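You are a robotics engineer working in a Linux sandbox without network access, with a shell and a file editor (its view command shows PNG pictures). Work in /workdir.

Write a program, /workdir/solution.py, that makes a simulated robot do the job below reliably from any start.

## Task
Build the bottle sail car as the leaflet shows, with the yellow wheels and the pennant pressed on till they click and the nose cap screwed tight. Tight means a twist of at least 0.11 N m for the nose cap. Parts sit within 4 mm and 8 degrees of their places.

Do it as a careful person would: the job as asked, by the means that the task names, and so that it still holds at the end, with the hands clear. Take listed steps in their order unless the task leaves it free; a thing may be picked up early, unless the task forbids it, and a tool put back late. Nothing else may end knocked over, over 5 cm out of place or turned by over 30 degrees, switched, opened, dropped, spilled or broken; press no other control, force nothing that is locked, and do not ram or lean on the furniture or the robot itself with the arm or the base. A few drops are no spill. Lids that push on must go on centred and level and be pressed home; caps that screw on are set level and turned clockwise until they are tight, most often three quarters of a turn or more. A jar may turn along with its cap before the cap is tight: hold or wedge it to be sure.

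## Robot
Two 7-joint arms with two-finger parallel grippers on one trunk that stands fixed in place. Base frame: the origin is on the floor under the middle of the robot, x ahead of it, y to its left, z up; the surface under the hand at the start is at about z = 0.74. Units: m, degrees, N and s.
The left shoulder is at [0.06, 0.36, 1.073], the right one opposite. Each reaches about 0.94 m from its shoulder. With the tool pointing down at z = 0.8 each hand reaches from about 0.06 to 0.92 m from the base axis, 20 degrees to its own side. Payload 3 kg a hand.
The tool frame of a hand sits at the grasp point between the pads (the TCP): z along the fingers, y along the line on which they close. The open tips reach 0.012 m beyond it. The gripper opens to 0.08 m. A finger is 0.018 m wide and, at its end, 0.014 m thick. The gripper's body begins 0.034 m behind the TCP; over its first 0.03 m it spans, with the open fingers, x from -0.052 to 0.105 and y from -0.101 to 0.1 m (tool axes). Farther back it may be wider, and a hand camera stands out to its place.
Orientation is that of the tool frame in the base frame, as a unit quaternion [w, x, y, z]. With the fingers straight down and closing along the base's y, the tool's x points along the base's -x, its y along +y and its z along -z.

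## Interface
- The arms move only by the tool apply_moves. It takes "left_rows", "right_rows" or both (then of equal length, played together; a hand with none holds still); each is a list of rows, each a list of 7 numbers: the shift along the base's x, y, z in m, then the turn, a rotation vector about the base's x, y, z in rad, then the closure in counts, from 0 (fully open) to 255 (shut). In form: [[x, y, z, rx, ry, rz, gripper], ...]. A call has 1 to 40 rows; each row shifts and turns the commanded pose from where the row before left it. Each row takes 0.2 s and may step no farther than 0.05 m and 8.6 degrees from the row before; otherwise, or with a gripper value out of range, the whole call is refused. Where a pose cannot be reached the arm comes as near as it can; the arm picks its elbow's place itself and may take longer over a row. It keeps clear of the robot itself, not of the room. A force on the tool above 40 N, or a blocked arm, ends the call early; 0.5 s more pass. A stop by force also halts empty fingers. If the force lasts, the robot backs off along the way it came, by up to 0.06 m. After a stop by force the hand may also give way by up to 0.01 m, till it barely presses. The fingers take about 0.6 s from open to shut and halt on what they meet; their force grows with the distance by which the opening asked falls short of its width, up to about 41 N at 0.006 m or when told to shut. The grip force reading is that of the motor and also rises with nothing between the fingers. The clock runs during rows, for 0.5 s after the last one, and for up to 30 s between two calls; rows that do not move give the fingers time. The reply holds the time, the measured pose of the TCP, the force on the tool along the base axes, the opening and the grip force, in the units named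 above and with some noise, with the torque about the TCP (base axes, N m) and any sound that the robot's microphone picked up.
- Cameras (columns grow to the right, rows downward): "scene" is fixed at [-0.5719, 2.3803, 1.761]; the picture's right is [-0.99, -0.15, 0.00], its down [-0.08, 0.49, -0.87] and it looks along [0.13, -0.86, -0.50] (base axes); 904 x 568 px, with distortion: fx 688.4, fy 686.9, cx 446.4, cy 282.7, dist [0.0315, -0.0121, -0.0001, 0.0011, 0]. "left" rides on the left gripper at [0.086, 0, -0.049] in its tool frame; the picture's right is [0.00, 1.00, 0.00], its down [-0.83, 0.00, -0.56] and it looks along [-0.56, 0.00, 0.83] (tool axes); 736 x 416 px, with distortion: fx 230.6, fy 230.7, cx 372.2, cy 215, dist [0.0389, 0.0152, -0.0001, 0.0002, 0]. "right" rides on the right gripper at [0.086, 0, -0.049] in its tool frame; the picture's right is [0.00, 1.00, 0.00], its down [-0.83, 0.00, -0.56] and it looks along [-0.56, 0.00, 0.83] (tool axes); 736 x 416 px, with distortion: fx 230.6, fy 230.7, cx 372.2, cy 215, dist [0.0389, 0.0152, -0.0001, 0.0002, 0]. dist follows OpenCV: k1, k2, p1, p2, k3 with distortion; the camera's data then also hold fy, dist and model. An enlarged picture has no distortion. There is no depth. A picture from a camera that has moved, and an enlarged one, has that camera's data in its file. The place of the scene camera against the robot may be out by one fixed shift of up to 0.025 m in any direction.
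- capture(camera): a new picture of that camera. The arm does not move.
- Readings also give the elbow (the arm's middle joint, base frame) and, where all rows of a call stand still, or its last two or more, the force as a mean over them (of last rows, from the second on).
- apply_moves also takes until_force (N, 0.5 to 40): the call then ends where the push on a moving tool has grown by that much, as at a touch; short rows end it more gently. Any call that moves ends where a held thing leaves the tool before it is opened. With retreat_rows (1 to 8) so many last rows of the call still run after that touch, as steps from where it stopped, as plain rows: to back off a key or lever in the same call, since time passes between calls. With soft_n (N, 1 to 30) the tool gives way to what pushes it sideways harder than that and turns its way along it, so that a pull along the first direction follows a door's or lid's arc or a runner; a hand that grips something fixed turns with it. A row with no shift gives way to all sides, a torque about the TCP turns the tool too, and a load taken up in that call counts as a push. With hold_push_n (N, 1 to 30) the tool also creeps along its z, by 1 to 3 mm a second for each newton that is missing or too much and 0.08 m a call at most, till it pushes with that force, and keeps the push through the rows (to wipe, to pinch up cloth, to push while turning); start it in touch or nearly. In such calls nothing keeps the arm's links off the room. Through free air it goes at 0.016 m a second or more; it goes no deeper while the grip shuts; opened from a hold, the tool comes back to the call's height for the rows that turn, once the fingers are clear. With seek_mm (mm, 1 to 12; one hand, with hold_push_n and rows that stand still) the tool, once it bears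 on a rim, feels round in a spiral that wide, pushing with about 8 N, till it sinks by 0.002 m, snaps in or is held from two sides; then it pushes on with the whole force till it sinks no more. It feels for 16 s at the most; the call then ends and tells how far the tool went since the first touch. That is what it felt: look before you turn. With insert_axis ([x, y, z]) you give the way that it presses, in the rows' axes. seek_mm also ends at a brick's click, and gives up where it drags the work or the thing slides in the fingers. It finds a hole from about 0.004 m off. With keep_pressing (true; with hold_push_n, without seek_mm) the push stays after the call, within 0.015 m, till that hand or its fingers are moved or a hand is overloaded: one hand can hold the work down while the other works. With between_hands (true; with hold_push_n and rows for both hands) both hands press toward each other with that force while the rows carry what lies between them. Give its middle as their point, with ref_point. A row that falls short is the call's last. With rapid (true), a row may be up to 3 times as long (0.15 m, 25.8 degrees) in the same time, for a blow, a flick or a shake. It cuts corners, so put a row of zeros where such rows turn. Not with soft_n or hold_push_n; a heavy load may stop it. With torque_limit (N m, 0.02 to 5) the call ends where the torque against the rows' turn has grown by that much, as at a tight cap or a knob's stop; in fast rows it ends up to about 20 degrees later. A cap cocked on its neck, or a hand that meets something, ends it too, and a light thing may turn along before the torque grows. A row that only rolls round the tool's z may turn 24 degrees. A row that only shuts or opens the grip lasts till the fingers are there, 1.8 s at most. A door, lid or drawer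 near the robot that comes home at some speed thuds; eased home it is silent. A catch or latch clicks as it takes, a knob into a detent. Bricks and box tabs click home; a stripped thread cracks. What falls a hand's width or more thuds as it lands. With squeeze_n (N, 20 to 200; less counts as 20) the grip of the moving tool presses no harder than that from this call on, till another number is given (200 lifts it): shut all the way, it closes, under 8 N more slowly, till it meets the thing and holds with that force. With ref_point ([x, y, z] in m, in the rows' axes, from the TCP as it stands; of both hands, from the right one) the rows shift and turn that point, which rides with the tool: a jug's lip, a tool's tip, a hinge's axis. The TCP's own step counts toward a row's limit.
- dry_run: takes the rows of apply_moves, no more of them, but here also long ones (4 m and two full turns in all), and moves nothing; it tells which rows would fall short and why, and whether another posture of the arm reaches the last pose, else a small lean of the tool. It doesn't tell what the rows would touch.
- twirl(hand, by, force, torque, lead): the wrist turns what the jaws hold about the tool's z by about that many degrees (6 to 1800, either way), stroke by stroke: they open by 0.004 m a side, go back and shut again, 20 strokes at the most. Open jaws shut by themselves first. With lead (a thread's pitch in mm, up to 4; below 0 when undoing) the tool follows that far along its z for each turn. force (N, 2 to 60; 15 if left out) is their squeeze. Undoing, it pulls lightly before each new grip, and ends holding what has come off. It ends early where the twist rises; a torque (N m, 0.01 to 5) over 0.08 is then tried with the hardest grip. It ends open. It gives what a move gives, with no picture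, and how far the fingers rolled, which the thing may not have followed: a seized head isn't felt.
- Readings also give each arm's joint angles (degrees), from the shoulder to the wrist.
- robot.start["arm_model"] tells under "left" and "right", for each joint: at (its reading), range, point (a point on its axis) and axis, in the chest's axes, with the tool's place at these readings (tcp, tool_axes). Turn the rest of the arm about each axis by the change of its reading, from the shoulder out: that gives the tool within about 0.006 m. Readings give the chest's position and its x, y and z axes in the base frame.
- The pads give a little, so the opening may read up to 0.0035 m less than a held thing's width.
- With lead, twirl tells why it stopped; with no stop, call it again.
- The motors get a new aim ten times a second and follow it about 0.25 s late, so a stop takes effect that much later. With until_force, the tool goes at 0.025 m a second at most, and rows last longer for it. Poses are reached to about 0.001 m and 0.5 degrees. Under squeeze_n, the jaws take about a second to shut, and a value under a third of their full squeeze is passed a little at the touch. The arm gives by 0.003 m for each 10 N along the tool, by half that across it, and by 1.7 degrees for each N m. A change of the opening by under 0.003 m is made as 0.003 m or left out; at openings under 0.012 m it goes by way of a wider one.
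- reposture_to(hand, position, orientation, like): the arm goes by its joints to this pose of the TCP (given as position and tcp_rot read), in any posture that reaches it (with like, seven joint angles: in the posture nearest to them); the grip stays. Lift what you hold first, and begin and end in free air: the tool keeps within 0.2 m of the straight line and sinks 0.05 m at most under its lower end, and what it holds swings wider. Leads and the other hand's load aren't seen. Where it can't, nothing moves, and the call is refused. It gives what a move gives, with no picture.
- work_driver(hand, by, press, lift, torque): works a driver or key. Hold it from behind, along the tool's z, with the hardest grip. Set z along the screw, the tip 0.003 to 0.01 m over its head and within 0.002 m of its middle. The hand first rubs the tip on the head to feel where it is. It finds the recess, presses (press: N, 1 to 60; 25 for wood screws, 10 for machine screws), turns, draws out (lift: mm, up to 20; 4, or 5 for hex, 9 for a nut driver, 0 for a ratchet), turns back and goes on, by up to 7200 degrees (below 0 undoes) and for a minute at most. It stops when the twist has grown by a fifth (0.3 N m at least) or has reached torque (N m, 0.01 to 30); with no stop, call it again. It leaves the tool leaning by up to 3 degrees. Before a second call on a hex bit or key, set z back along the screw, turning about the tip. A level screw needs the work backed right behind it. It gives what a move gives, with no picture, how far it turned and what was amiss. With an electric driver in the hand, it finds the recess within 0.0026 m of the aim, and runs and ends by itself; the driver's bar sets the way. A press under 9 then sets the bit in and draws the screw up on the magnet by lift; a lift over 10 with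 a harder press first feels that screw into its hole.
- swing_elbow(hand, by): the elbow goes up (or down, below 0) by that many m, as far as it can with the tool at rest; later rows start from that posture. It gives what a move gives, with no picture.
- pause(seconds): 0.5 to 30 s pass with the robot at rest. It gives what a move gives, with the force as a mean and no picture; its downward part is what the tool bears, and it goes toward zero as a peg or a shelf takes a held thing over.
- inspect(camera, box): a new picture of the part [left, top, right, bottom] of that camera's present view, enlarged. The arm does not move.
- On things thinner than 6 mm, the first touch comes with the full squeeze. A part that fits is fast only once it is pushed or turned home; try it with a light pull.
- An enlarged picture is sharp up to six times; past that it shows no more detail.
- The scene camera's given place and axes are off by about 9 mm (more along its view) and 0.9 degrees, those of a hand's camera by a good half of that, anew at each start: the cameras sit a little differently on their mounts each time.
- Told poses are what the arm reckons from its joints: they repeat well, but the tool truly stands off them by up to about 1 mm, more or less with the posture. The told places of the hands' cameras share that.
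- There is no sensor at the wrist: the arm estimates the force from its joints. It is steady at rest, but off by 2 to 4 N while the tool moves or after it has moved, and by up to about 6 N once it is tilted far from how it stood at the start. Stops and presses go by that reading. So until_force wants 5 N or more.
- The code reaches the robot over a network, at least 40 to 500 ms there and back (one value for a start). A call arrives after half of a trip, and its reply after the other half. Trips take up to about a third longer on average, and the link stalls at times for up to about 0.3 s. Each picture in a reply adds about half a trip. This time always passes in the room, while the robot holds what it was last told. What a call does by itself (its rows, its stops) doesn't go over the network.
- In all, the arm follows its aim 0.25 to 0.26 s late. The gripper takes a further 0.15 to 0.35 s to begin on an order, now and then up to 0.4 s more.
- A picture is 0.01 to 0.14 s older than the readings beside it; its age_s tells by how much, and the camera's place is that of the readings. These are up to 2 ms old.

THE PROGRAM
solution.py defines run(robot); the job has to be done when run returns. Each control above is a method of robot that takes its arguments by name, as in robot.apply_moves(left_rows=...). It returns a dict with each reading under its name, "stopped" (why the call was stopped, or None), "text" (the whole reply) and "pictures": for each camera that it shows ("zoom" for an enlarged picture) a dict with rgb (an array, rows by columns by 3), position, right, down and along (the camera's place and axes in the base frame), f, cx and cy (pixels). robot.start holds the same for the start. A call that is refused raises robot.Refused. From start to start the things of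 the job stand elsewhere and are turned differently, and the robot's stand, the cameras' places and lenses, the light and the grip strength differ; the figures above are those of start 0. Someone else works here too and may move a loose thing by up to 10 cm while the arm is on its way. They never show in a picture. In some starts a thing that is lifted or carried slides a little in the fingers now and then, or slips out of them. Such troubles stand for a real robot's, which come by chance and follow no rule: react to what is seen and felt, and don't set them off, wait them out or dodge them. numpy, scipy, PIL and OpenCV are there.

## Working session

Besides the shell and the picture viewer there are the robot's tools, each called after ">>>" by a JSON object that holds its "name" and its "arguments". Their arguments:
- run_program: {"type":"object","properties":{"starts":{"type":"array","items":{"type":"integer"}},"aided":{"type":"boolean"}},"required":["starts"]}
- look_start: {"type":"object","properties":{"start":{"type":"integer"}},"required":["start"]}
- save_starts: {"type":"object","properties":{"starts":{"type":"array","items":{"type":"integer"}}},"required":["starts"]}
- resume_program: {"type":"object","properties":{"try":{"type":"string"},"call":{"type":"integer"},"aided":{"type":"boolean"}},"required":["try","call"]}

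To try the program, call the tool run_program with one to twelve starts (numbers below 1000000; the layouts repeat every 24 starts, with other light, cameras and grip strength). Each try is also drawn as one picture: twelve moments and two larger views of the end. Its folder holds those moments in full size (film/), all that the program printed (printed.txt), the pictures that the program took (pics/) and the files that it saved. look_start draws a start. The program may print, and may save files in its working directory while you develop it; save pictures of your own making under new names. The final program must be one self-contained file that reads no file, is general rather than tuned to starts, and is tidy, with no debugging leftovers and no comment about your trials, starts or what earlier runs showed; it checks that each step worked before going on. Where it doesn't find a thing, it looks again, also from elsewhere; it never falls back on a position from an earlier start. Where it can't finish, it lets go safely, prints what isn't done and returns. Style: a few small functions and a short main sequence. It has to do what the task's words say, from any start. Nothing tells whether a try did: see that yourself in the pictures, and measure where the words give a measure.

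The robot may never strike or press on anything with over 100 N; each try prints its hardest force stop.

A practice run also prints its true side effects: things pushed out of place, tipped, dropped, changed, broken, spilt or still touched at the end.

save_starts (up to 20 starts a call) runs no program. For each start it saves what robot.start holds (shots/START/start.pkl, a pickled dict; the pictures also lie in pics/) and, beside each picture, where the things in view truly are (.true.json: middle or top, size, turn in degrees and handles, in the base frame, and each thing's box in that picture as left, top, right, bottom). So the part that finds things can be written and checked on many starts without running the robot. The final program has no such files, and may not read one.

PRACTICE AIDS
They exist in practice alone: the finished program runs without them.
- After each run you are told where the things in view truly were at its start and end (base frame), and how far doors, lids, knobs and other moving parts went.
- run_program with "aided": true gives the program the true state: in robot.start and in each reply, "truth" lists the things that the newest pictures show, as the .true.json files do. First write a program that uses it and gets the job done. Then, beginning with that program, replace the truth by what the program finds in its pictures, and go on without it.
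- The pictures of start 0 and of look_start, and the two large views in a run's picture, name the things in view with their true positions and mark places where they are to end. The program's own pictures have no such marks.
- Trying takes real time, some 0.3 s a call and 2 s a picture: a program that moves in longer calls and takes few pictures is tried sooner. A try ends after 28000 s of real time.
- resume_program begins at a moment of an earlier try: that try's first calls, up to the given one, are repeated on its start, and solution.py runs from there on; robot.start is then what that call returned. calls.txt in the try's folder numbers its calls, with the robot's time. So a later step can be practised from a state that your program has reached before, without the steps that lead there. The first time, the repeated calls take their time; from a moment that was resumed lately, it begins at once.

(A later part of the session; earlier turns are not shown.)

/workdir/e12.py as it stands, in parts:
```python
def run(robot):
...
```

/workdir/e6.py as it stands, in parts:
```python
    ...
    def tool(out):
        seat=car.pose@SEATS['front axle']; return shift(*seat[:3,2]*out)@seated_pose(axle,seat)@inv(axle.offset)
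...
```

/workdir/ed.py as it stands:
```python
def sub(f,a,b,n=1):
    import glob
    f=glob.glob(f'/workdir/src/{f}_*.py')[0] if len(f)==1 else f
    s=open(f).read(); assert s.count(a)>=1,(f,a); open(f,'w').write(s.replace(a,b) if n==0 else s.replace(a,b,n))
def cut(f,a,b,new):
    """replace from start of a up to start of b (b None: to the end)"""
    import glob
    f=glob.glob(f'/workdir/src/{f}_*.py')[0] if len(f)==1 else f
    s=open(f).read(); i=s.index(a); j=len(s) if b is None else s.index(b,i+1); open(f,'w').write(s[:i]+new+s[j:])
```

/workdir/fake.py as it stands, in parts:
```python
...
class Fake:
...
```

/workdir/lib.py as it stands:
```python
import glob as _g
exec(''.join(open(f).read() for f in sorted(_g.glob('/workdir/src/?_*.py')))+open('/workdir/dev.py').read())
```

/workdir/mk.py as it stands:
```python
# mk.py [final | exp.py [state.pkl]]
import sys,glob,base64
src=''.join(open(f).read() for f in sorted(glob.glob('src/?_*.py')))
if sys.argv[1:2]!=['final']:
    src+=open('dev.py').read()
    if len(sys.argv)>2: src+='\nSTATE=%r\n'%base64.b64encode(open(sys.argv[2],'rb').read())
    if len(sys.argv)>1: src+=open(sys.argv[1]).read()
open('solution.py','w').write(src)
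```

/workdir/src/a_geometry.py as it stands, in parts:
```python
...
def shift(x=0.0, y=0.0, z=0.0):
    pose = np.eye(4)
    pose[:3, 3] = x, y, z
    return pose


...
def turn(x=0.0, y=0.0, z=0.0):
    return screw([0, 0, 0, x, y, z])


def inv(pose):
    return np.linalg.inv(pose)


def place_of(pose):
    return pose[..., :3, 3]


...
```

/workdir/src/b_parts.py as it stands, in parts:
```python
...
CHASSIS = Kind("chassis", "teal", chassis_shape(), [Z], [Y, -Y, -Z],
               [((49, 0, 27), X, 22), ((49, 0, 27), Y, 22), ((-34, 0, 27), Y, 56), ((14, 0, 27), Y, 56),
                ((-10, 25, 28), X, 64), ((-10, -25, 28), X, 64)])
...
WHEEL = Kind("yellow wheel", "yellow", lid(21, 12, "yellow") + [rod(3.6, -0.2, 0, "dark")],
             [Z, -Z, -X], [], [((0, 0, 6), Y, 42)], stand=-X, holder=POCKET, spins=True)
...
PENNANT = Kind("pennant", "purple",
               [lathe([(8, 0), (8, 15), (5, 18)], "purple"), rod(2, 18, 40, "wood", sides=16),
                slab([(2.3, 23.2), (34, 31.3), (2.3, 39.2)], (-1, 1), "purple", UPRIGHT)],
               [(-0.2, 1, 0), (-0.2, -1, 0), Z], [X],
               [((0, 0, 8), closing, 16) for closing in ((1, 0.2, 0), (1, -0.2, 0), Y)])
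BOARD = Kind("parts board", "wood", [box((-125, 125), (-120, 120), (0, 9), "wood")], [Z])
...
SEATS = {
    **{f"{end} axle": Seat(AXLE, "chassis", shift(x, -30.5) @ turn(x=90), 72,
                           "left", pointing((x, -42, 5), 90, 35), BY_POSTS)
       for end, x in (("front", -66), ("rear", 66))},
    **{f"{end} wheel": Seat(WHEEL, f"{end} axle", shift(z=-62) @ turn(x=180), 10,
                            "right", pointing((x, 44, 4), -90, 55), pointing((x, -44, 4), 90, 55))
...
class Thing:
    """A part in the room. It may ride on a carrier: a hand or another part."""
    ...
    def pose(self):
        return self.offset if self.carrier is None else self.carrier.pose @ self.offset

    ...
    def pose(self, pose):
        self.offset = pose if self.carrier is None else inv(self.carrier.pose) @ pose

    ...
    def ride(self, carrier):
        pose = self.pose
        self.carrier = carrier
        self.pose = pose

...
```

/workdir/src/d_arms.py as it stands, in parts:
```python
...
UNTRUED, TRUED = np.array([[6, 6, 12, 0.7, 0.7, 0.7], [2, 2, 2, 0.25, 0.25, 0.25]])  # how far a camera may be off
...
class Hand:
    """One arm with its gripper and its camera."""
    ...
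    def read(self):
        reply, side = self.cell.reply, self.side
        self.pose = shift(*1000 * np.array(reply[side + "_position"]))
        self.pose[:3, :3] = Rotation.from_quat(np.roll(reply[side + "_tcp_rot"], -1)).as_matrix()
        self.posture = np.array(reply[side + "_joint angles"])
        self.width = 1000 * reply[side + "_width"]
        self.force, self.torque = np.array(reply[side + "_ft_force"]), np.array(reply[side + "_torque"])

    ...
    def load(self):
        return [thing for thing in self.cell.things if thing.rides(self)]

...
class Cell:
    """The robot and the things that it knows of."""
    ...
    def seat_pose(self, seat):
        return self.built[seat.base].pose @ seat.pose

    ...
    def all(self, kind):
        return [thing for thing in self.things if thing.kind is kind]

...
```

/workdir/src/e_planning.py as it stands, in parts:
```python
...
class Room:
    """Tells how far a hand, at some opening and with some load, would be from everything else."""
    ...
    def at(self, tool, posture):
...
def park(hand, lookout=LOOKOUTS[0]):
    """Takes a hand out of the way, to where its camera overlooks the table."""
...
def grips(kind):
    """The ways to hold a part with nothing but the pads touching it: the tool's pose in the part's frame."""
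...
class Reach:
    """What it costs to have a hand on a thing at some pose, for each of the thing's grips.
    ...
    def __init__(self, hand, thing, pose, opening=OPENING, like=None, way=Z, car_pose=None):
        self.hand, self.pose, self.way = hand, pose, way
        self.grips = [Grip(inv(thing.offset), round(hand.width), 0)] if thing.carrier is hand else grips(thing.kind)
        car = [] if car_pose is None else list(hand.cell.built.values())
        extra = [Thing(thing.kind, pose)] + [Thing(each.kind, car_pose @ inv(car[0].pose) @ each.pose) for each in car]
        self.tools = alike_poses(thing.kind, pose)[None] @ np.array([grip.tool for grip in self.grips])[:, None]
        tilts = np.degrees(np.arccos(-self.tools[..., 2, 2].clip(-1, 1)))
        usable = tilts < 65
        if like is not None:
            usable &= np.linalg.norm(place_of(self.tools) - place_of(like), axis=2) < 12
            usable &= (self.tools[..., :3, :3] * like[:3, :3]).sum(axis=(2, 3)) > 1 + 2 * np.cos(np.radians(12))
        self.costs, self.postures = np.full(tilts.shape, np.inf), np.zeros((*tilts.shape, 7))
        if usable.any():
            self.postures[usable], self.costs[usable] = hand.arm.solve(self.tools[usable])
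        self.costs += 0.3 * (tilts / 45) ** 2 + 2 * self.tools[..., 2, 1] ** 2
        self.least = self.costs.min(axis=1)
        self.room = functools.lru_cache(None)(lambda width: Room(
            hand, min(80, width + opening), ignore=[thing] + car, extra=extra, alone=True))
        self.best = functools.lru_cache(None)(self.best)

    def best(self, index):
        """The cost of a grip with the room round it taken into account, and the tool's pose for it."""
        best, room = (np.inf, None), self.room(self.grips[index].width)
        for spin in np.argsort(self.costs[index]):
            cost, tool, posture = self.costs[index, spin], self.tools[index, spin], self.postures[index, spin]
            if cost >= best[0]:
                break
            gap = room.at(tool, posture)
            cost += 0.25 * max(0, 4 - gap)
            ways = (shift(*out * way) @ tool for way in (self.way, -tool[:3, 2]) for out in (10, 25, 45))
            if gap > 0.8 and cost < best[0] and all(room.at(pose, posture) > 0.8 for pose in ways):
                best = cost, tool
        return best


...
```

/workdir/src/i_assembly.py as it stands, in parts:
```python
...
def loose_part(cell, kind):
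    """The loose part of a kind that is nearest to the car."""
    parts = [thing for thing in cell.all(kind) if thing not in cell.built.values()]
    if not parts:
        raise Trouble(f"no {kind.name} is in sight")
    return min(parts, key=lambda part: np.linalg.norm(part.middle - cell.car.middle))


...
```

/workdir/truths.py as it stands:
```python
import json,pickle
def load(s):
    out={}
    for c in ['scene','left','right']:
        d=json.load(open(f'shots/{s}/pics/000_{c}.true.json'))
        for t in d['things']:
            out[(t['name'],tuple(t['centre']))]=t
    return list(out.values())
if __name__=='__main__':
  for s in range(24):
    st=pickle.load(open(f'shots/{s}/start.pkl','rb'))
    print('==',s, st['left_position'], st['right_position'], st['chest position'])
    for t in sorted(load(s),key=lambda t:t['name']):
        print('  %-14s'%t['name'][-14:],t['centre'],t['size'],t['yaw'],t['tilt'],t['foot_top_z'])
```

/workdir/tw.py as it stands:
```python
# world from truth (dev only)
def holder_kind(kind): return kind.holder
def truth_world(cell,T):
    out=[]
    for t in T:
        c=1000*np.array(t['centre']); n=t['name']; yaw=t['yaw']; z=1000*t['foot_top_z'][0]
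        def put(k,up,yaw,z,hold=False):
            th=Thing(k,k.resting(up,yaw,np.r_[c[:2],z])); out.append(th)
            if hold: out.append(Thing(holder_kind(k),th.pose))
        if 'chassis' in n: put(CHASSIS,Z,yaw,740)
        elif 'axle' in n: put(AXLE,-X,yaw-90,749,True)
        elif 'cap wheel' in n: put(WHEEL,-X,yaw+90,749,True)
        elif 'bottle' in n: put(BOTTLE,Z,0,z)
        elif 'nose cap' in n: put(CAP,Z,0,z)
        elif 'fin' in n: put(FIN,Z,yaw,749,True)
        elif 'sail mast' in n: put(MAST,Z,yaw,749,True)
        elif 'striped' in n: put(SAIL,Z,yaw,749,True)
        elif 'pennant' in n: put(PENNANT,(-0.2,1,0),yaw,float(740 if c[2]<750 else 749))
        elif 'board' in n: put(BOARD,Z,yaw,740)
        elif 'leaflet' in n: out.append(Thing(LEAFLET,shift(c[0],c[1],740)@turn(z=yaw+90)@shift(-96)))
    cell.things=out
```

View /workdir/start0/pics/000_scene.png

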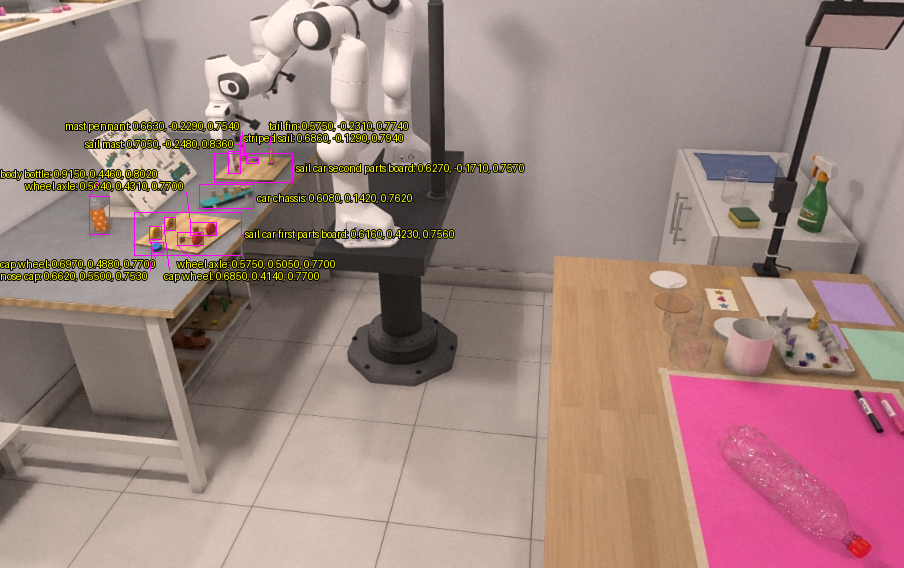

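```bash
cd /workdir && cat > t9.py <<'EOF'
# t9.py N... : whole job on the kinematic fake
import sys,time,traceback
exec(open('fake.py').read()); exec(open('tw.py').read())
VERB=len(sys.argv)==2
def log(*a):
    if VERB and not str(a[0]).startswith(('push','screw','    ')): print('%6.1f'%(_CELL[0].reply['t'] if _CELL[0] else 0),*a,flush=True)
    elif a[0]=='TROUBLE': print('   ',*a)
_c0=Cell.__init__
def ci(s,robot): _c0(s,robot); robot.cell=s
Cell.__init__=ci
Hand.view=lambda s,*a,**k: None
fit=lambda d,*a,**k:(1,[1]*len(d))
save=lambda *a:0
def get_bearings(cell):
    truth_world(cell,truths.load(cell.robot.n)); cell.lost=[]; cell.built={'chassis':cell.all(CHASSIS)[0]}
    for h in cell.hands: h.play=TRUED
    b=cell.all(BOARD); cell.table=shift(470,0); cell.table_half=725
    xs=np.vstack([t.corners for t in cell.things]); cell.table=shift(min(xs[:,0].min()-5,470),np.clip(0,xs[:,1].max()-700,xs[:,1].min()+700))
def survey(cell,kit=None):
    for h in cell.hands: park(h)
_g=grasp
def grasp(plan,thing):
    plan.hand.expect=plan.width-1
    return _g(plan,thing)
_am=Fake.apply_moves
def am(s,**k):
    r=dict(_am(s,**k)); r['text']=''; r['stopped']=None
    c=s.cell
    for h in c.hands:
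        if h.side+'_rows' in k:
            T=shift(*1000*np.array(r[h.side+'_position'])); T[:3,:3]=Rotation.from_quat(np.roll(r[h.side+'_tcp_rot'],-1)).as_matrix()
            for t in h.load:
                if t.carrier is h and t.kind in (WHEEL,PENNANT):
                    for n,seat in SEATS.items():
                        if seat.kind is t.kind and n not in c.built and seat.base in c.built and np.linalg.norm(place_of(T@t.offset)-place_of(c.seat_pose(seat)))<0.8: r['text']='click'
            if 'torque_limit' in k:
                s.turned=getattr(s,'turned',0)+5
                if s.turned>330: r['right_torque']=list(-0.3*c.seat_pose(SEATS['cap'])[:3,2])
    s.r=r
    return r
Fake.apply_moves=am
for n in map(int,sys.argv[1:]):
    r=Fake(n); r.n=n; t=time.time(); print('== layout',n,flush=True)
    try: run(r)
    except Exception: traceback.print_exc()
    print('   built',len(r.cell.built)-1,'sim %.0f s, calls %d, cpu %.0f s'%(r.r['t'],r.calls,time.time()-t),flush=True)
EOF
OMP_NUM_THREADS=1 timeout 550 python t9.py 1 2>&1 | cut -c1-260 | tail -120
```

```text
 177.6 plan_work_place  [   ] 180
 177.6   -> [pose[620.  20. 761.] h180  []] (1.8s)
 177.6 fetch  chassis 
 177.6 grasp plan(right c=1.33 w=64 at [630. -16. 780.] z[ 0.   0.7 -0.7] x[-0.   0.7  0.7] -> [630.  -9. 811.] z[-0.   0.5 -0.9] x[-0.   0.9  0.5]) chassis
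 192.0 fetch  axle 
 192.0 grasp plan(left c=1.21 w=42 at [649. 362. 770.] z[ 0.5 -0.1 -0.9] x[ 0.9 -0.1  0.5] -> [554.  60. 776.] z[-0.  -0.5 -0.9] x[-0.  -0.9  0.5]) axle
 205.6 line_up plan(left c=1.21 w=42 at [649. 362. 770.] z[ 0.5 -0.1 -0.9] x[ 0.9 -0.1  0.5] -> [554.  60. 776.] z[-0.  -0.5 -0.9] x[-0.  -0.9  0.5]) axle 
 218.8 slide_in plan(left c=1.21 w=42 at [649. 362. 770.] z[ 0.5 -0.1 -0.9] x[ 0.9 -0.1  0.5] -> [554.  60. 776.] z[-0.  -0.5 -0.9] x[-0.  -0.9  0.5]) axle 
 225.6 let_go left 10
 233.4 put plan(right c=1.33 w=64 at [630. -16. 780.] z[ 0.   0.7 -0.7] x[-0.   0.7  0.7] -> [630.  -9. 811.] z[-0.   0.5 -0.9] x[-0.   0.9  0.5]) chassis
 238.4 let_go right
 246.2 station  [rear wheel front wheel] 180
 246.2 make_room  [rear wheel front wheel] 180
 246.2 plan_work_place  [ ] 180
 246.2   -> [pose[620.  20. 761.] h-180  []] (1.8s)
 246.2 fetch  yellow wheel 
 246.2 plan_regrip  yellow wheel  []
 246.2   -> plan(left c=1.90 w=42 at [799. 266. 770.] z[ 0. -0. -1.] x[-1.   0.1 -0. ] -> [605. -90. 761.] z[-0. -0. -1.] x[-0.5  0.9 -0. ]) (7.7s)
 246.2 grasp plan(left c=1.90 w=42 at [799. 266. 770.] z[ 0. -0. -1.] x[-1.   0.1 -0. ] -> [605. -90. 761.] z[-0. -0. -1.] x[-0.5  0.9 -0. ]) yellow wheel
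 257.6 put plan(left c=1.90 w=42 at [799. 266. 770.] z[ 0. -0. -1.] x[-1.   0.1 -0. ] -> [605. -90. 761.] z[-0. -0. -1.] x[-0.5  0.9 -0. ]) yellow wheel
 265.2 let_go left
 273.2 grasp plan(right c=1.59 w=42 at [607. -93. 759.] z[-0.4  0.7 -0.6] x[-0.3  0.6  0.8] -> [554. -17. 762.] z[-0.   0.8 -0.6] x[0.  0.6 0.8]) yellow wheel
 289.4 hold left axle pose[ 66. -44.   4.] h90
 289.4 grasp plan(left c=0.72 w=42 at [554.  59. 761.] z[ 0.  -0.6 -0.8] x[-0.  -0.8  0.6] -> [554.  59. 761.] z[ 0.  -0.6 -0.8] x[-0.  -0.8  0.6]) axle
 301.6 press_on plan(right c=1.59 w=42 at [607. -93. 759.] z[-0.4  0.7 -0.6] x[-0.3  0.6  0.8] -> [554. -17. 762.] z[-0.   0.8 -0.6] x[0.  0.6 0.8]) yellow wheel rear wheel
 301.6 line_up plan(right c=1.59 w=42 at [607. -93. 759.] z[-0.4  0.7 -0.6] x[-0.3  0.6  0.8] -> [554. -17. 762.] z[-0.   0.8 -0.6] x[0.  0.6 0.8]) yellow wheel 
 320.8 TEXT click
 322.2 TEXT click
 322.2 eased right [554.  -16.8 762. ] w41.0 F [0. 0. 0.] M [0.0, 0.0, 0.0]
 322.2 let_go right 10
 331.4 let_go left
 339.8 station  [rear wheel front wheel] 180
 339.8 make_room  [rear wheel front wheel] 180
 339.8 plan_work_place  [ ] 180
 339.8   -> [pose[620.  24. 761.] h180  []] (1.7s)
 339.8 fetch  yellow wheel 
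 339.8 plan_regrip  yellow wheel  []
 339.8   -> plan(left c=1.73 w=42 at [810. 340. 770.] z[ 0. -0. -1.] x[-1.   0.1 -0. ] -> [605. -90. 761.] z[-0. -0. -1.] x[-0.5  0.9 -0. ]) (8.1s)
 339.8 grasp plan(left c=1.73 w=42 at [810. 340. 770.] z[ 0. -0. -1.] x[-1.   0.1 -0. ] -> [605. -90. 761.] z[-0. -0. -1.] x[-0.5  0.9 -0. ]) yellow wheel
 351.2 put plan(left c=1.73 w=42 at [810. 340. 770.] z[ 0. -0. -1.] x[-1.   0.1 -0. ] -> [605. -90. 761.] z[-0. -0. -1.] x[-0.5  0.9 -0. ]) yellow wheel
 359.2 let_go left
 367.2 grasp plan(right c=1.49 w=42 at [607. -93. 759.] z[-0.4  0.7 -0.6] x[-0.3  0.6  0.8] -> [686. -17. 762.] z[ 0.   0.8 -0.6] x[0.  0.6 0.8]) yellow wheel
 383.4 hold left axle pose[-66. -44.   4.] h90
 383.4 grasp plan(left c=1.55 w=42 at [686.  70. 761.] z[-0.  -0.8 -0.6] x[-0.  -0.6  0.8] -> [686.  70. 761.] z[-0.  -0.8 -0.6] x[-0.  -0.6  0.8]) axle
 394.8 press_on plan(right c=1.49 w=42 at [607. -93. 759.] z[-0.4  0.7 -0.6] x[-0.3  0.6  0.8] -> [686. -17. 762.] z[ 0.   0.8 -0.6] x[0.  0.6 0.8]) yellow wheel front wheel
 394.8 line_up plan(right c=1.49 w=42 at [607. -93. 759.] z[-0.4  0.7 -0.6] x[-0.3  0.6  0.8] -> [686. -17. 762.] z[ 0.   0.8 -0.6] x[0.  0.6 0.8]) yellow wheel 
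 414.2 TEXT click
 415.6 TEXT click
 415.6 eased right [686.  -16.8 762. ] w41.0 F [0. 0. 0.] M [0.0, 0.0, 0.0]
 415.6 let_go right 10
 424.6 let_go left
 432.4 station  [cap] -90
 432.4 make_room  [cap] -90
 432.4 plan_work_place  [] -90
 432.4   -> [pose[600.  20. 761.] h-120  []] (1.1s)
 432.4 fetch  chassis 
 432.4 grasp plan(left c=0.30 w=56 at [606.  24. 788.] z[ 0. -0. -1.] x[ 1. -0.  0.] -> [593.   8. 788.] z[-0. -0. -1.] x[ 0.5  0.9 -0. ]) chassis
 444.8 put plan(left c=0.30 w=56 at [606.  24. 788.] z[ 0. -0. -1.] x[ 1. -0.  0.] -> [593.   8. 788.] z[-0. -0. -1.] x[ 0.5  0.9 -0. ]) chassis
 451.0 let_go left
 453.8 fetch  bottle 
 453.8 grasp plan(left c=1.17 w=26 at [607. 555. 869.] z[-0.8 -0.  -0.6] x[-0.6 -0.   0.8] -> [646. 100. 794.] z[-0.3 -0.6 -0.8] x[ 0.4  0.7 -0.6]) bottle
 466.4 line_up plan(left c=1.17 w=26 at [607. 555. 869.] z[-0.8 -0.  -0.6] x[-0.6 -0.   0.8] -> [646. 100. 794.] z[-0.3 -0.6 -0.8] x[ 0.4  0.7 -0.6]) bottle 
 479.4 slide_in plan(left c=1.17 w=26 at [607. 555. 869.] z[-0.8 -0.  -0.6] x[-0.6 -0.   0.8] -> [646. 100. 794.] z[-0.3 -0.6 -0.8] x[ 0.4  0.7 -0.6]) bottle 
 484.0 stands (np.float64(-0.5), np.float64(7.815970093361102e-14)) [0.5 0. ]
 484.0 let_go left 10
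 496.4 station  [cap] -90
 496.4 make_room  [cap] -90
 496.4 plan_work_place  [] -90
 496.4   -> [pose[600.  20. 761.] h-120  []] (0.7s)
 496.4 fetch  cap 
 496.4 grasp plan(left c=1.90 w=32 at [544. 299. 760.] z[-0.3 -0.4 -0.9] x[ 0.4  0.8 -0.5] -> [649. 104. 791.] z[-0.4 -0.8 -0.5] x[-0.2 -0.4  0.9]) cap
 512.8 hold right bottle pose[-9.  0. 35.] h-0
 512.8 grasp plan(right c=0.38 w=44 at [604.  27. 796.] z[ 0.2  0.3 -0.9] x[-0.5 -0.8 -0.3] -> [604.  27. 796.] z[ 0.2  0.3 -0.9] x[-0.5 -0.8 -0.3]) bottle
 522.4 line_up plan(left c=1.90 w=32 at [544. 299. 760.] z[-0.3 -0.4 -0.9] x[ 0.4  0.8 -0.5] -> [648. 104. 791.] z[-0.6 -0.7 -0.5] x[ 0.  -0.6  0.8]) cap 
 547.0 cap stands (np.float64(-5.000000000000003), np.float64(1.0448222818472386e-15))
 682.4 let_go left 10
 685.2 let_go right
 697.4 fetch  fin 
 697.4 grasp plan(right c=0.00 w=4 at [ 623. -364.  787.] z[ 0. -0. -1.] x[ 0.1 -1.   0. ] -> [550. -67. 808.] z[-0. -0. -1.] x[-0.5 -0.9  0. ]) fin
 708.2 line_up plan(right c=0.00 w=4 at [ 623. -364.  787.] z[ 0. -0. -1.] x[ 0.1 -1.   0. ] -> [550. -67. 808.] z[-0. -0. -1.] x[-0.5 -0.9  0. ]) fin 
 716.8 slide_in plan(right c=0.00 w=4 at [ 623. -364.  787.] z[ 0. -0. -1.] x[ 0.1 -1.   0. ] -> [550. -67. 808.] z[-0. -0. -1.] x[-0.5 -0.9  0. ]) fin 
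 720.6 stands (np.float64(-0.49999999999999967), np.float64(2.841682119276067e-17)) [0.5 0. ]
 720.6 let_go right 10
 731.4 fetch  mast 
 731.4 grasp plan(right c=0.00 w=7.6 at [ 752. -371.  909.] z[ 0. -0. -1.] x[-0.3  1.  -0. ] -> [576. -22. 930.] z[-0. -0. -1.] x[ 1.   0.3 -0. ]) mast
 742.6 line_up plan(right c=0.00 w=7.6 at [ 752. -371.  909.] z[ 0. -0. -1.] x[-0.3  1.  -0. ] -> [576. -22. 930.] z[-0. -0. -1.] x[ 1.   0.3 -0. ]) mast 
 759.6 slide_in plan(right c=0.00 w=7.6 at [ 752. -371.  909.] z[ 0. -0. -1.] x[-0.3  1.  -0. ] -> [576. -22. 930.] z[-0. -0. -1.] x[ 1.   0.3 -0. ]) mast 
 764.2 stands (np.float64(-0.5000000000001134), np.float64(1.068647004872773e-14)) [0.5 0. ]
 764.2 let_go right 10
 778.6 fetch  sail 
 778.6 grasp plan(right c=0.00 w=13 at [ 731. -223.  829.] z[ 0. -0. -1.] x[ 0.1 -1.   0. ] -> [576. -22. 917.] z[-0. -0. -1.] x[-0.5 -0.9  0. ]) sail
 789.6 line_up plan(right c=0.00 w=13 at [ 731. -223.  829.] z[ 0. -0. -1.] x[ 0.1 -1.   0. ] -> [576. -22. 917.] z[-0. -0. -1.] x[-0.5 -0.9  0. ]) sail 
 799.8 slide_in plan(right c=0.00 w=13 at [ 731. -223.  829.] z[ 0. -0. -1.] x[ 0.1 -1.   0. ] -> [576. -22. 917.] z[-0. -0. -1.] x[-0.5 -0.9  0. ]) sail 
 808.4 stands (np.float64(-0.49999999999999967), np.float64(7.133756486340582e-15)) [0.5 0. ]
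 808.4 let_go right 10
 819.4 fetch  pennant 
 819.4 plan_regrip  pennant  [ ]
 819.4   -> plan(inf) (15.5s)
 819.4 fetch TROUBLE no grip on the pennant serves
no grip on the pennant serves; trying again
 819.4 TROUBLE no grip on the pennant serves
 819.4 empty_hands 
 819.4 let_go left
 823.2 let_go right
 831.0 fetch  pennant 
 831.0 plan_regrip  pennant  [ ]
 831.0   -> plan(inf) (15.0s)
 831.0 fetch TROUBLE no grip on the pennant serves
no grip on the pennant serves; trying again
 831.0 TROUBLE no grip on the pennant serves
 831.0 empty_hands 
 831.0 fetch  pennant 
 831.0 plan_regrip  pennant  [ ]
 831.0   -> plan(inf) (11.2s)
 831.0 fetch TROUBLE no grip on the pennant serves
no grip on the pennant serves; trying again
 831.0 TROUBLE no grip on the pennant serves
 831.0 empty_hands 
Not done: pennant
   built 9 sim 831 s, calls 408, cpu 211 s
```

```bash
cd /workdir && cat > /tmp/dbg.py <<'EOF'
import sys
sys.argv=['x']
exec(open('t9.py').read())
r=Fake(1); r.n=1; cell=Cell(r); get_bearings(cell)
car=cell.car; car.pose=shift(600,20,761)@turn(z=-120)
for n,seat in SEATS.items():
    if n=='pennant': break
    p=loose_part(cell,seat.kind); p.ride(cell.built[seat.base]); p.offset=seat.pose; cell.built[n]=p
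p=loose_part(cell,PENNANT); seat=SEATS['pennant']
print(p.pose.round(2), len(grips(PENNANT)))
for h in cell.hands:
    s=Reach(h,p,p.pose); e=Reach(h,p,cell.seat_pose(seat),10,None,Z,car.pose)
    ok=np.isfinite(s.least+e.least)
    print(h.side,np.isfinite(s.least).sum(),np.isfinite(e.least).sum(),ok.sum())
    for i in np.nonzero(ok)[0][:40]:
        g=s.grips[i]; print(place_of(g.tool),g.tool[:3,2].round(2).tolist(),g.tool[:3,1].round(2).tolist(),round(s.best(i)[0],2),round(e.best(i)[0],2), round(s.room(16).at(s.tools[i,0],s.postures[i,0]),1), round(e.room(16).at(e.tools[i,0],e.postures[i,0]),1))
EOF
OMP_NUM_THREADS=1 python /tmp/dbg.py
```

```text
[[   0.9    0.2    0.2  525.7]
 [   0.2    0.1   -1.  -101.8]
 [  -0.2    1.     0.   748. ]
 [   0.     0.     0.     1. ]] 1220
left 186 189 0
right 241 211 68
[0. 0. 8.] [0.17, -0.85, -0.5] [0.98, 0.2, 0.0] inf inf -6.9 4.4
[-0.7  3.4 10. ] [0.17, -0.85, -0.5] [0.98, 0.2, 0.0] inf inf -3.4 5.0
[-1.4  6.8 12. ] [0.17, -0.85, -0.5] [0.98, 0.2, 0.0] inf inf 0.0 5.0
[-0.6  3.2  6.4] [0.17, -0.85, -0.5] [0.98, 0.2, 0.0] inf inf -3.7 4.8
[-0.   0.2 11.6] [0.17, -0.85, -0.5] [0.98, 0.2, 0.0] inf inf -6.7 3.8
[-1.8  8.9  6.3] [0.17, -0.85, -0.5] [0.98, 0.2, 0.0] 0.65 inf 2.2 5.0
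[0. 0. 8.] [0.17, -0.85, -0.5] [-0.98, -0.2, 0.0] inf inf -18.8 4.4
[-0.7  3.4 10. ] [0.17, -0.85, -0.5] [-0.98, -0.2, 0.0] inf inf -15.3 5.0
[-1.4  6.8 12. ] [0.17, -0.85, -0.5] [-0.98, -0.2, 0.0] inf inf -11.8 5.0
[-0.   0.2 11.6] [0.17, -0.85, -0.5] [-0.98, -0.2, 0.0] inf inf -18.5 3.8
[-0.6  3.2  6.4] [0.17, -0.85, -0.5] [-0.98, -0.2, 0.0] inf inf -15.5 4.8
[-1.8  8.9  6.3] [0.17, -0.85, -0.5] [-0.98, -0.2, 0.0] inf inf -9.7 5.0
[0. 0. 8.] [0.15, -0.75, -0.64] [0.98, 0.2, 0.0] inf inf -7.0 4.5
[-0.6  3.  10.6] [0.15, -0.75, -0.64] [0.98, 0.2, 0.0] inf inf -3.9 5.0
[-1.2  6.  13.1] [0.15, -0.75, -0.64] [0.98, 0.2, 0.0] inf inf -0.8 5.0
[-0.7  3.4  7. ] [0.15, -0.75, -0.64] [0.98, 0.2, 0.0] inf inf -3.5 4.4
[ 0.1 -0.4 11.6] [0.15, -0.75, -0.64] [0.98, 0.2, 0.0] inf inf -7.4 2.2
[-1.8  9.   7.9] [0.15, -0.75, -0.64] [0.98, 0.2, 0.0] 0.78 inf 2.2 5.0
[0. 0. 8.] [0.15, -0.75, -0.64] [-0.98, -0.2, 0.0] inf inf -38.8 4.5
[-0.6  3.  10.6] [0.15, -0.75, -0.64] [-0.98, -0.2, 0.0] inf inf -35.7 5.0
[-1.2  6.  13.1] [0.15, -0.75, -0.64] [-0.98, -0.2, 0.0] inf inf -32.6 5.0
[ 0.1 -0.4 11.6] [0.15, -0.75, -0.64] [-0.98, -0.2, 0.0] inf inf -39.2 2.2
[-0.7  3.4  7. ] [0.15, -0.75, -0.64] [-0.98, -0.2, 0.0] inf inf -35.3 4.4
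[-1.8  9.   7.9] [0.15, -0.75, -0.64] [-0.98, -0.2, 0.0] inf inf -29.5 5.0
[0. 0. 8.] [0.13, -0.63, -0.77] [0.98, 0.2, 0.0] inf inf -9.2 4.0
[-0.5  2.5 11.1] [0.13, -0.63, -0.77] [0.98, 0.2, 0.0] inf inf -6.6 3.2
[-1.   5.  14.1] [0.13, -0.63, -0.77] [0.98, 0.2, 0.0] inf inf -13.0 3.2
[-0.7  3.5  7.6] [0.13, -0.63, -0.77] [0.98, 0.2, 0.0] inf inf -5.6 4.6
[-1.8  8.9  9.5] [0.13, -0.63, -0.77] [0.98, 0.2, 0.0] inf inf -0.1 5.0
[0. 0. 8.] [0.13, -0.63, -0.77] [-0.98, -0.2, 0.0] inf inf -57.6 4.0
[-0.5  2.5 11.1] [0.13, -0.63, -0.77] [-0.98, -0.2, 0.0] inf inf -55.1 3.2
[-1.   5.  14.1] [0.13, -0.63, -0.77] [-0.98, -0.2, 0.0] inf inf -52.5 3.2
[-0.7  3.5  7.6] [0.13, -0.63, -0.77] [-0.98, -0.2, 0.0] inf inf -54.0 4.6
[-1.8  8.9  9.5] [0.13, -0.63, -0.77] [-0.98, -0.2, 0.0] inf inf -48.5 5.0
[0. 0. 8.] [0.1, -0.49, -0.87] [0.98, 0.2, 0.0] inf inf -20.5 2.8
[-0.7  3.5  8.2] [0.1, -0.49, -0.87] [0.98, 0.2, 0.0] inf inf -16.9 4.0
[-1.7  8.5 11.1] [0.1, -0.49, -0.87] [0.98, 0.2, 0.0] inf inf -11.8 5.0
[0. 0. 8.] [0.1, -0.49, -0.87] [-0.98, -0.2, 0.0] inf inf -74.8 2.8
[-0.7  3.5  8.2] [0.1, -0.49, -0.87] [-0.98, -0.2, 0.0] inf inf -71.2 4.0
[-1.7  8.5 11.1] [0.1, -0.49, -0.87] [-0.98, -0.2, 0.0] inf inf -66.1 5.0
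```

```bash
cd /workdir && cp -r src /tmp/src_bak2 && python - <<'EOF'
from ed import *
sub('e','''        car = [] if car_pose is None else list(hand.cell.built.values())
        extra = [Thing(thing.kind, pose)] + [Thing(each.kind, car_pose @ inv(car[0].pose) @ each.pose) for each in car]
''','''        car = [] if car_pose is None else list(hand.cell.built.values())
        extra = [Thing(each.kind, car_pose @ inv(car[0].pose) @ each.pose) for each in car]
''')
sub('e','''        self.room = functools.lru_cache(None)(lambda width: Room(
            hand, min(80, width + opening), ignore=[thing] + car, extra=extra, alone=True))
''','''        self.rooms = functools.lru_cache(None)(lambda width: [
            Room(hand, min(80, width + opening), ignore=[thing] + car, extra=extra + left, alone=True)
            for left in ([Thing(thing.kind, pose)], [])])
''')
sub('e','''        best, room = (np.inf, None), self.room(self.grips[index].width)
''','''        best, rooms = (np.inf, None), self.rooms(self.grips[index].width)
''')
sub('e','''            gap = room.at(tool, posture)
            cost += 0.25 * max(0, 4 - gap)
            ways = (shift(*out * way) @ tool for way in (self.way, -tool[:3, 2]) for out in (10, 25, 45))
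            if gap > 0.8 and cost < best[0] and all(room.at(pose, posture) > 0.8 for pose in ways):
''','''            gap = rooms[0].at(tool, posture)
            cost += 0.25 * max(0, 4 - gap)
            if gap > 0.8 and cost < best[0] and all(room.at(shift(*out * way) @ tool, posture) > 0.8 for out in (10, 25, 45)
                                                    for room, way in zip(rooms, (-tool[:3, 2], self.way))):
''')
EOF
sed -i 's/s.room(16).at/s.rooms(16)[0].at/; s/e.room(16).at/e.rooms(16)[0].at/' /tmp/dbg.py; OMP_NUM_THREADS=1 python /tmp/dbg.py | grep -v "inf inf" | head -30
```

```text
[[   0.9    0.2    0.2  525.7]
 [   0.2    0.1   -1.  -101.8]
 [  -0.2    1.     0.   748. ]
 [   0.     0.     0.     1. ]] 1220
left 186 189 0
right 241 211 68
[0. 0. 8.] [0.17, -0.85, -0.5] [0.98, 0.2, 0.0] inf 0.57 -6.9 4.4
[-0.7  3.4 10. ] [0.17, -0.85, -0.5] [0.98, 0.2, 0.0] inf 0.58 -3.4 5.0
[-1.4  6.8 12. ] [0.17, -0.85, -0.5] [0.98, 0.2, 0.0] inf 0.59 0.0 5.0
[-0.6  3.2  6.4] [0.17, -0.85, -0.5] [0.98, 0.2, 0.0] inf 0.58 -3.7 4.8
[-0.   0.2 11.6] [0.17, -0.85, -0.5] [0.98, 0.2, 0.0] inf 0.63 -6.7 3.8
[-1.8  8.9  6.3] [0.17, -0.85, -0.5] [0.98, 0.2, 0.0] 0.65 0.6 2.2 5.0
[0. 0. 8.] [0.17, -0.85, -0.5] [-0.98, -0.2, 0.0] inf 0.57 -18.8 4.4
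[-0.7  3.4 10. ] [0.17, -0.85, -0.5] [-0.98, -0.2, 0.0] inf 0.58 -15.3 5.0
[-1.4  6.8 12. ] [0.17, -0.85, -0.5] [-0.98, -0.2, 0.0] inf 0.59 -11.8 5.0
[-0.   0.2 11.6] [0.17, -0.85, -0.5] [-0.98, -0.2, 0.0] inf 0.63 -18.5 3.8
[-0.6  3.2  6.4] [0.17, -0.85, -0.5] [-0.98, -0.2, 0.0] inf 0.58 -15.5 4.8
[-1.8  8.9  6.3] [0.17, -0.85, -0.5] [-0.98, -0.2, 0.0] inf 0.6 -9.7 5.0
[0. 0. 8.] [0.15, -0.75, -0.64] [0.98, 0.2, 0.0] inf 0.39 -7.0 4.5
[-0.6  3.  10.6] [0.15, -0.75, -0.64] [0.98, 0.2, 0.0] inf 0.39 -3.9 5.0
[-1.2  6.  13.1] [0.15, -0.75, -0.64] [0.98, 0.2, 0.0] inf 0.39 -0.8 5.0
[-0.7  3.4  7. ] [0.15, -0.75, -0.64] [0.98, 0.2, 0.0] inf 0.39 -3.5 4.4
[ 0.1 -0.4 11.6] [0.15, -0.75, -0.64] [0.98, 0.2, 0.0] inf 0.84 -7.4 2.2
[-1.8  9.   7.9] [0.15, -0.75, -0.64] [0.98, 0.2, 0.0] 0.78 0.39 2.2 5.0
[0. 0. 8.] [0.15, -0.75, -0.64] [-0.98, -0.2, 0.0] inf 0.39 -38.8 4.5
[-0.6  3.  10.6] [0.15, -0.75, -0.64] [-0.98, -0.2, 0.0] inf 0.39 -35.7 5.0
[-1.2  6.  13.1] [0.15, -0.75, -0.64] [-0.98, -0.2, 0.0] inf 0.39 -32.6 5.0
[ 0.1 -0.4 11.6] [0.15, -0.75, -0.64] [-0.98, -0.2, 0.0] inf 0.84 -39.2 2.2
[-0.7  3.4  7. ] [0.15, -0.75, -0.64] [-0.98, -0.2, 0.0] inf 0.39 -35.3 4.4
[-1.8  9.   7.9] [0.15, -0.75, -0.64] [-0.98, -0.2, 0.0] inf 0.39 -29.5 5.0
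```

```bash
cd /workdir && python mk.py && python -c "import solution" && (OMP_NUM_THREADS=1 nohup python t9.py 0 2 3 4 5 6 7 8 9 10 11 > /tmp/f1.txt 2>&1 &) ; (OMP_NUM_THREADS=1 nohup python t9.py 12 13 14 15 16 17 18 19 20 21 22 23 > /tmp/f2.txt 2>&1 &)
```

```text
(no output)
```

>>> {"name": "run_program", "arguments": {"starts": [49,53,56]}}

```text
start 49: the program ran to its end; ended at 1074 s after 473 calls; force stops 0; side effects: none; picture: runs/021_start49/film.png
truly, at the start (base frame, m): car chassis middle [0.685, 0.002, 0.762], turned -112.0 degrees; wheel axle middle [0.688, 0.356, 0.77], turned -98.0 degrees; wheel axle middle [0.677, 0.282, 0.77], turned -98.0 degrees; body bottle middle [0.547, 0.1, 0.802], turned -83.0 degrees; sail mast middle [0.752, -0.371, 0.837], turned -87.0 degrees; striped sail middle [0.733, -0.253, 0.794], turned -87.0 degrees; tail fin middle [0.623, -0.356, 0.774], turned -87.0 degrees; cap wheel middle [0.81, 0.34, 0.77], turned -98.0 degrees; cap wheel middle [0.799, 0.266, 0.77], turned -98.0 degrees; nose cap middle [0.555, 0.021, 0.746], turned 124.0 degrees; mast pennant middle [0.543, -0.118, 0.745], turned 3.0 degrees; sail car second parts board middle [0.675, -0.295, 0.757], turned -87.0 degrees; sail car first parts board middle [0.73, 0.274, 0.756], turned -98.0 degrees
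truly, at the end (base frame, m): car chassis middle [0.642, 0.004, 0.768], turned 169.0 degrees; wheel axle middle [0.579, 0.023, 0.753], turned 162.0 degrees; wheel axle middle [0.708, -0.005, 0.753], turned 161.0 degrees; body bottle middle [0.621, 0.552, 0.802], turned 99.0 degrees; sail mast middle [0.753, -0.371, 0.836], turned -87.0 degrees; striped sail middle [0.733, -0.253, 0.794], turned -87.0 degrees; tail fin middle [0.623, -0.356, 0.774], turned -87.0 degrees; cap wheel middle [0.81, 0.341, 0.77], turned -98.0 degrees; cap wheel middle [0.564, -0.037, 0.761], turned 167.0 degrees; nose cap middle [0.546, 0.268, 0.746], turned 65.0 degrees; mast pennant middle [0.68, -0.286, 0.754], turned -19.0 degrees; sail car second parts board middle [0.675, -0.295, 0.757], turned -87.0 degrees
truly, parts that move: pink kit box right front ear turns from 90 (shut) to 0 (open) degrees: -0 at the start, -0 to -0 on the way, -0 at the end; pink kit box right back ear turns from 90 (shut) to 0 (open) degrees: 0 at the start, 0 to 0 on the way, 0 at the end; pink kit box right side turns from 90 (shut) to 0 (open) degrees: 0 at the start, 0 to 0 on the way, 0 at the end; pink kit box right lid wing turns from 90 (shut) to 0 (open) degrees: 0 at the start, 0 to 0 on the way, 0 at the end
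the left hand has no clear way; trying again
the axle is not where it was; trying again
the axle is not where it was; trying again
there is no place to work on the car; trying again
Not done: rear wheel, front wheel, bottle, cap, fin, mast, sail, pennant

start 53: the program ran to its end; ended at 948 s after 469 calls; force stops 0; side effects: none; picture: runs/021_start53/film.png
truly, at the start (base frame, m): car chassis middle [0.724, 0.041, 0.762], turned -76.0 degrees; wheel axle middle [0.706, 0.389, 0.77], turned -91.0 degrees; wheel axle middle [0.705, 0.314, 0.77], turned -91.0 degrees; body bottle middle [0.593, 0.221, 0.802], turned -72.0 degrees; sail mast middle [0.81, -0.3, 0.837], turned -92.0 degrees; striped sail middle [0.8, -0.182, 0.794], turned -92.0 degrees; tail fin middle [0.682, -0.276, 0.774], turned -92.0 degrees; cap wheel middle [0.829, 0.389, 0.77], turned -91.0 degrees; cap wheel middle [0.828, 0.314, 0.77], turned -91.0 degrees; nose cap middle [0.901, 0.514, 0.746], turned -29.0 degrees; mast pennant middle [0.637, -0.123, 0.754], turned -23.0 degrees; sail car first parts board middle [0.758, 0.313, 0.756], turned -91.0 degrees; sail car second parts board middle [0.739, -0.219, 0.757], turned -92.0 degrees
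truly, at the end (base frame, m): car chassis middle [0.667, 0.061, 0.776], turned -180.0 degrees; wheel axle middle [0.601, 0.063, 0.761], turned 180.0 degrees; wheel axle middle [0.733, 0.063, 0.76], turned 179.0 degrees; body bottle middle [0.68, 0.571, 0.802], turned 41.0 degrees; sail mast middle [0.812, -0.301, 0.836], turned -92.0 degrees; striped sail middle [0.8, -0.182, 0.794], turned -92.0 degrees; tail fin middle [0.682, -0.276, 0.774], turned -92.0 degrees; cap wheel middle [0.829, 0.39, 0.77], turned -91.0 degrees; cap wheel middle [0.601, 0.025, 0.761], turned 180.0 degrees; nose cap middle [0.901, 0.514, 0.746], turned -29.0 degrees; mast pennant middle [0.621, -0.405, 0.745], turned 71.0 degrees; sail car second parts board middle [0.739, -0.219, 0.757], turned -92.0 degrees; sail car first parts board middle [0.758, 0.314, 0.756], turned -91.0 degrees; leaflet middle [1.023, 0.087, 0.873], turned -87.0 degrees
the right hand did not arrive: stopped in row 4 (right hand): the held thing left the tool; the commanded pose is now the measured one; trying again
the left hand has no clear way; trying again
the axle is not where it was; trying again
the axle is not where it was; trying again
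Not done: rear wheel, front wheel, bottle, cap, fin, mast, sail, pennant

start 56: the program ran to its end; ended at 851 s after 445 calls; force stops 0; side effects: none; picture: runs/021_start56/film.png
truly, at the start (base frame, m): car chassis middle [0.719, 0.123, 0.762], turned -82.0 degrees; wheel axle middle [0.643, 0.497, 0.77], turned -99.0 degrees; wheel axle middle [0.631, 0.423, 0.77], turned -99.0 degrees; body bottle middle [0.613, 0.206, 0.802], turned -69.0 degrees; sail mast middle [0.745, -0.26, 0.836], turned -80.0 degrees; striped sail middle [0.711, -0.145, 0.794], turned -80.0 degrees; tail fin middle [0.614, -0.26, 0.774], turned -80.0 degrees; cap wheel middle [0.765, 0.48, 0.77], turned -99.0 degrees; cap wheel middle [0.753, 0.406, 0.77], turned -99.0 degrees; nose cap middle [0.615, 0.0, 0.746], turned 6.0 degrees; mast pennant middle [0.554, -0.151, 0.754], turned 175.0 degrees; sail car second parts board middle [0.658, -0.194, 0.757], turned -80.0 degrees; sail car first parts board middle [0.684, 0.415, 0.756], turned -99.0 degrees
truly, at the end (base frame, m): car chassis middle [0.63, 0.158, 0.768], turned -180.0 degrees; wheel axle middle [0.564, 0.162, 0.753], turned 175.0 degrees; wheel axle middle [0.696, 0.162, 0.753], turned 169.0 degrees; body bottle middle [0.677, 0.676, 0.802], turned 31.0 degrees; sail mast middle [0.745, -0.26, 0.836], turned -80.0 degrees; striped sail middle [0.711, -0.145, 0.794], turned -80.0 degrees; tail fin middle [0.614, -0.26, 0.774], turned -80.0 degrees; cap wheel middle [0.765, 0.48, 0.77], turned -99.0 degrees; cap wheel middle [0.556, 0.099, 0.761], turned -176.0 degrees; nose cap middle [0.615, 0.0, 0.746], turned 6.0 degrees; mast pennant middle [0.554, -0.151, 0.754], turned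 175.0 degrees; sail car first parts board middle [0.684, 0.415, 0.756], turned -99.0 degrees; sail car second parts board middle [0.658, -0.194, 0.757], turned -80.0 degrees; leaflet middle [0.981, 0.115, 0.873], turned -98.0 degrees
the left hand has no clear way; trying again
the left hand has no clear way; trying again
the axle is not where it was; trying again
the axle is not where it was; trying again
Not done: rear wheel, front wheel, bottle, cap, fin, mast, sail, pennant
```

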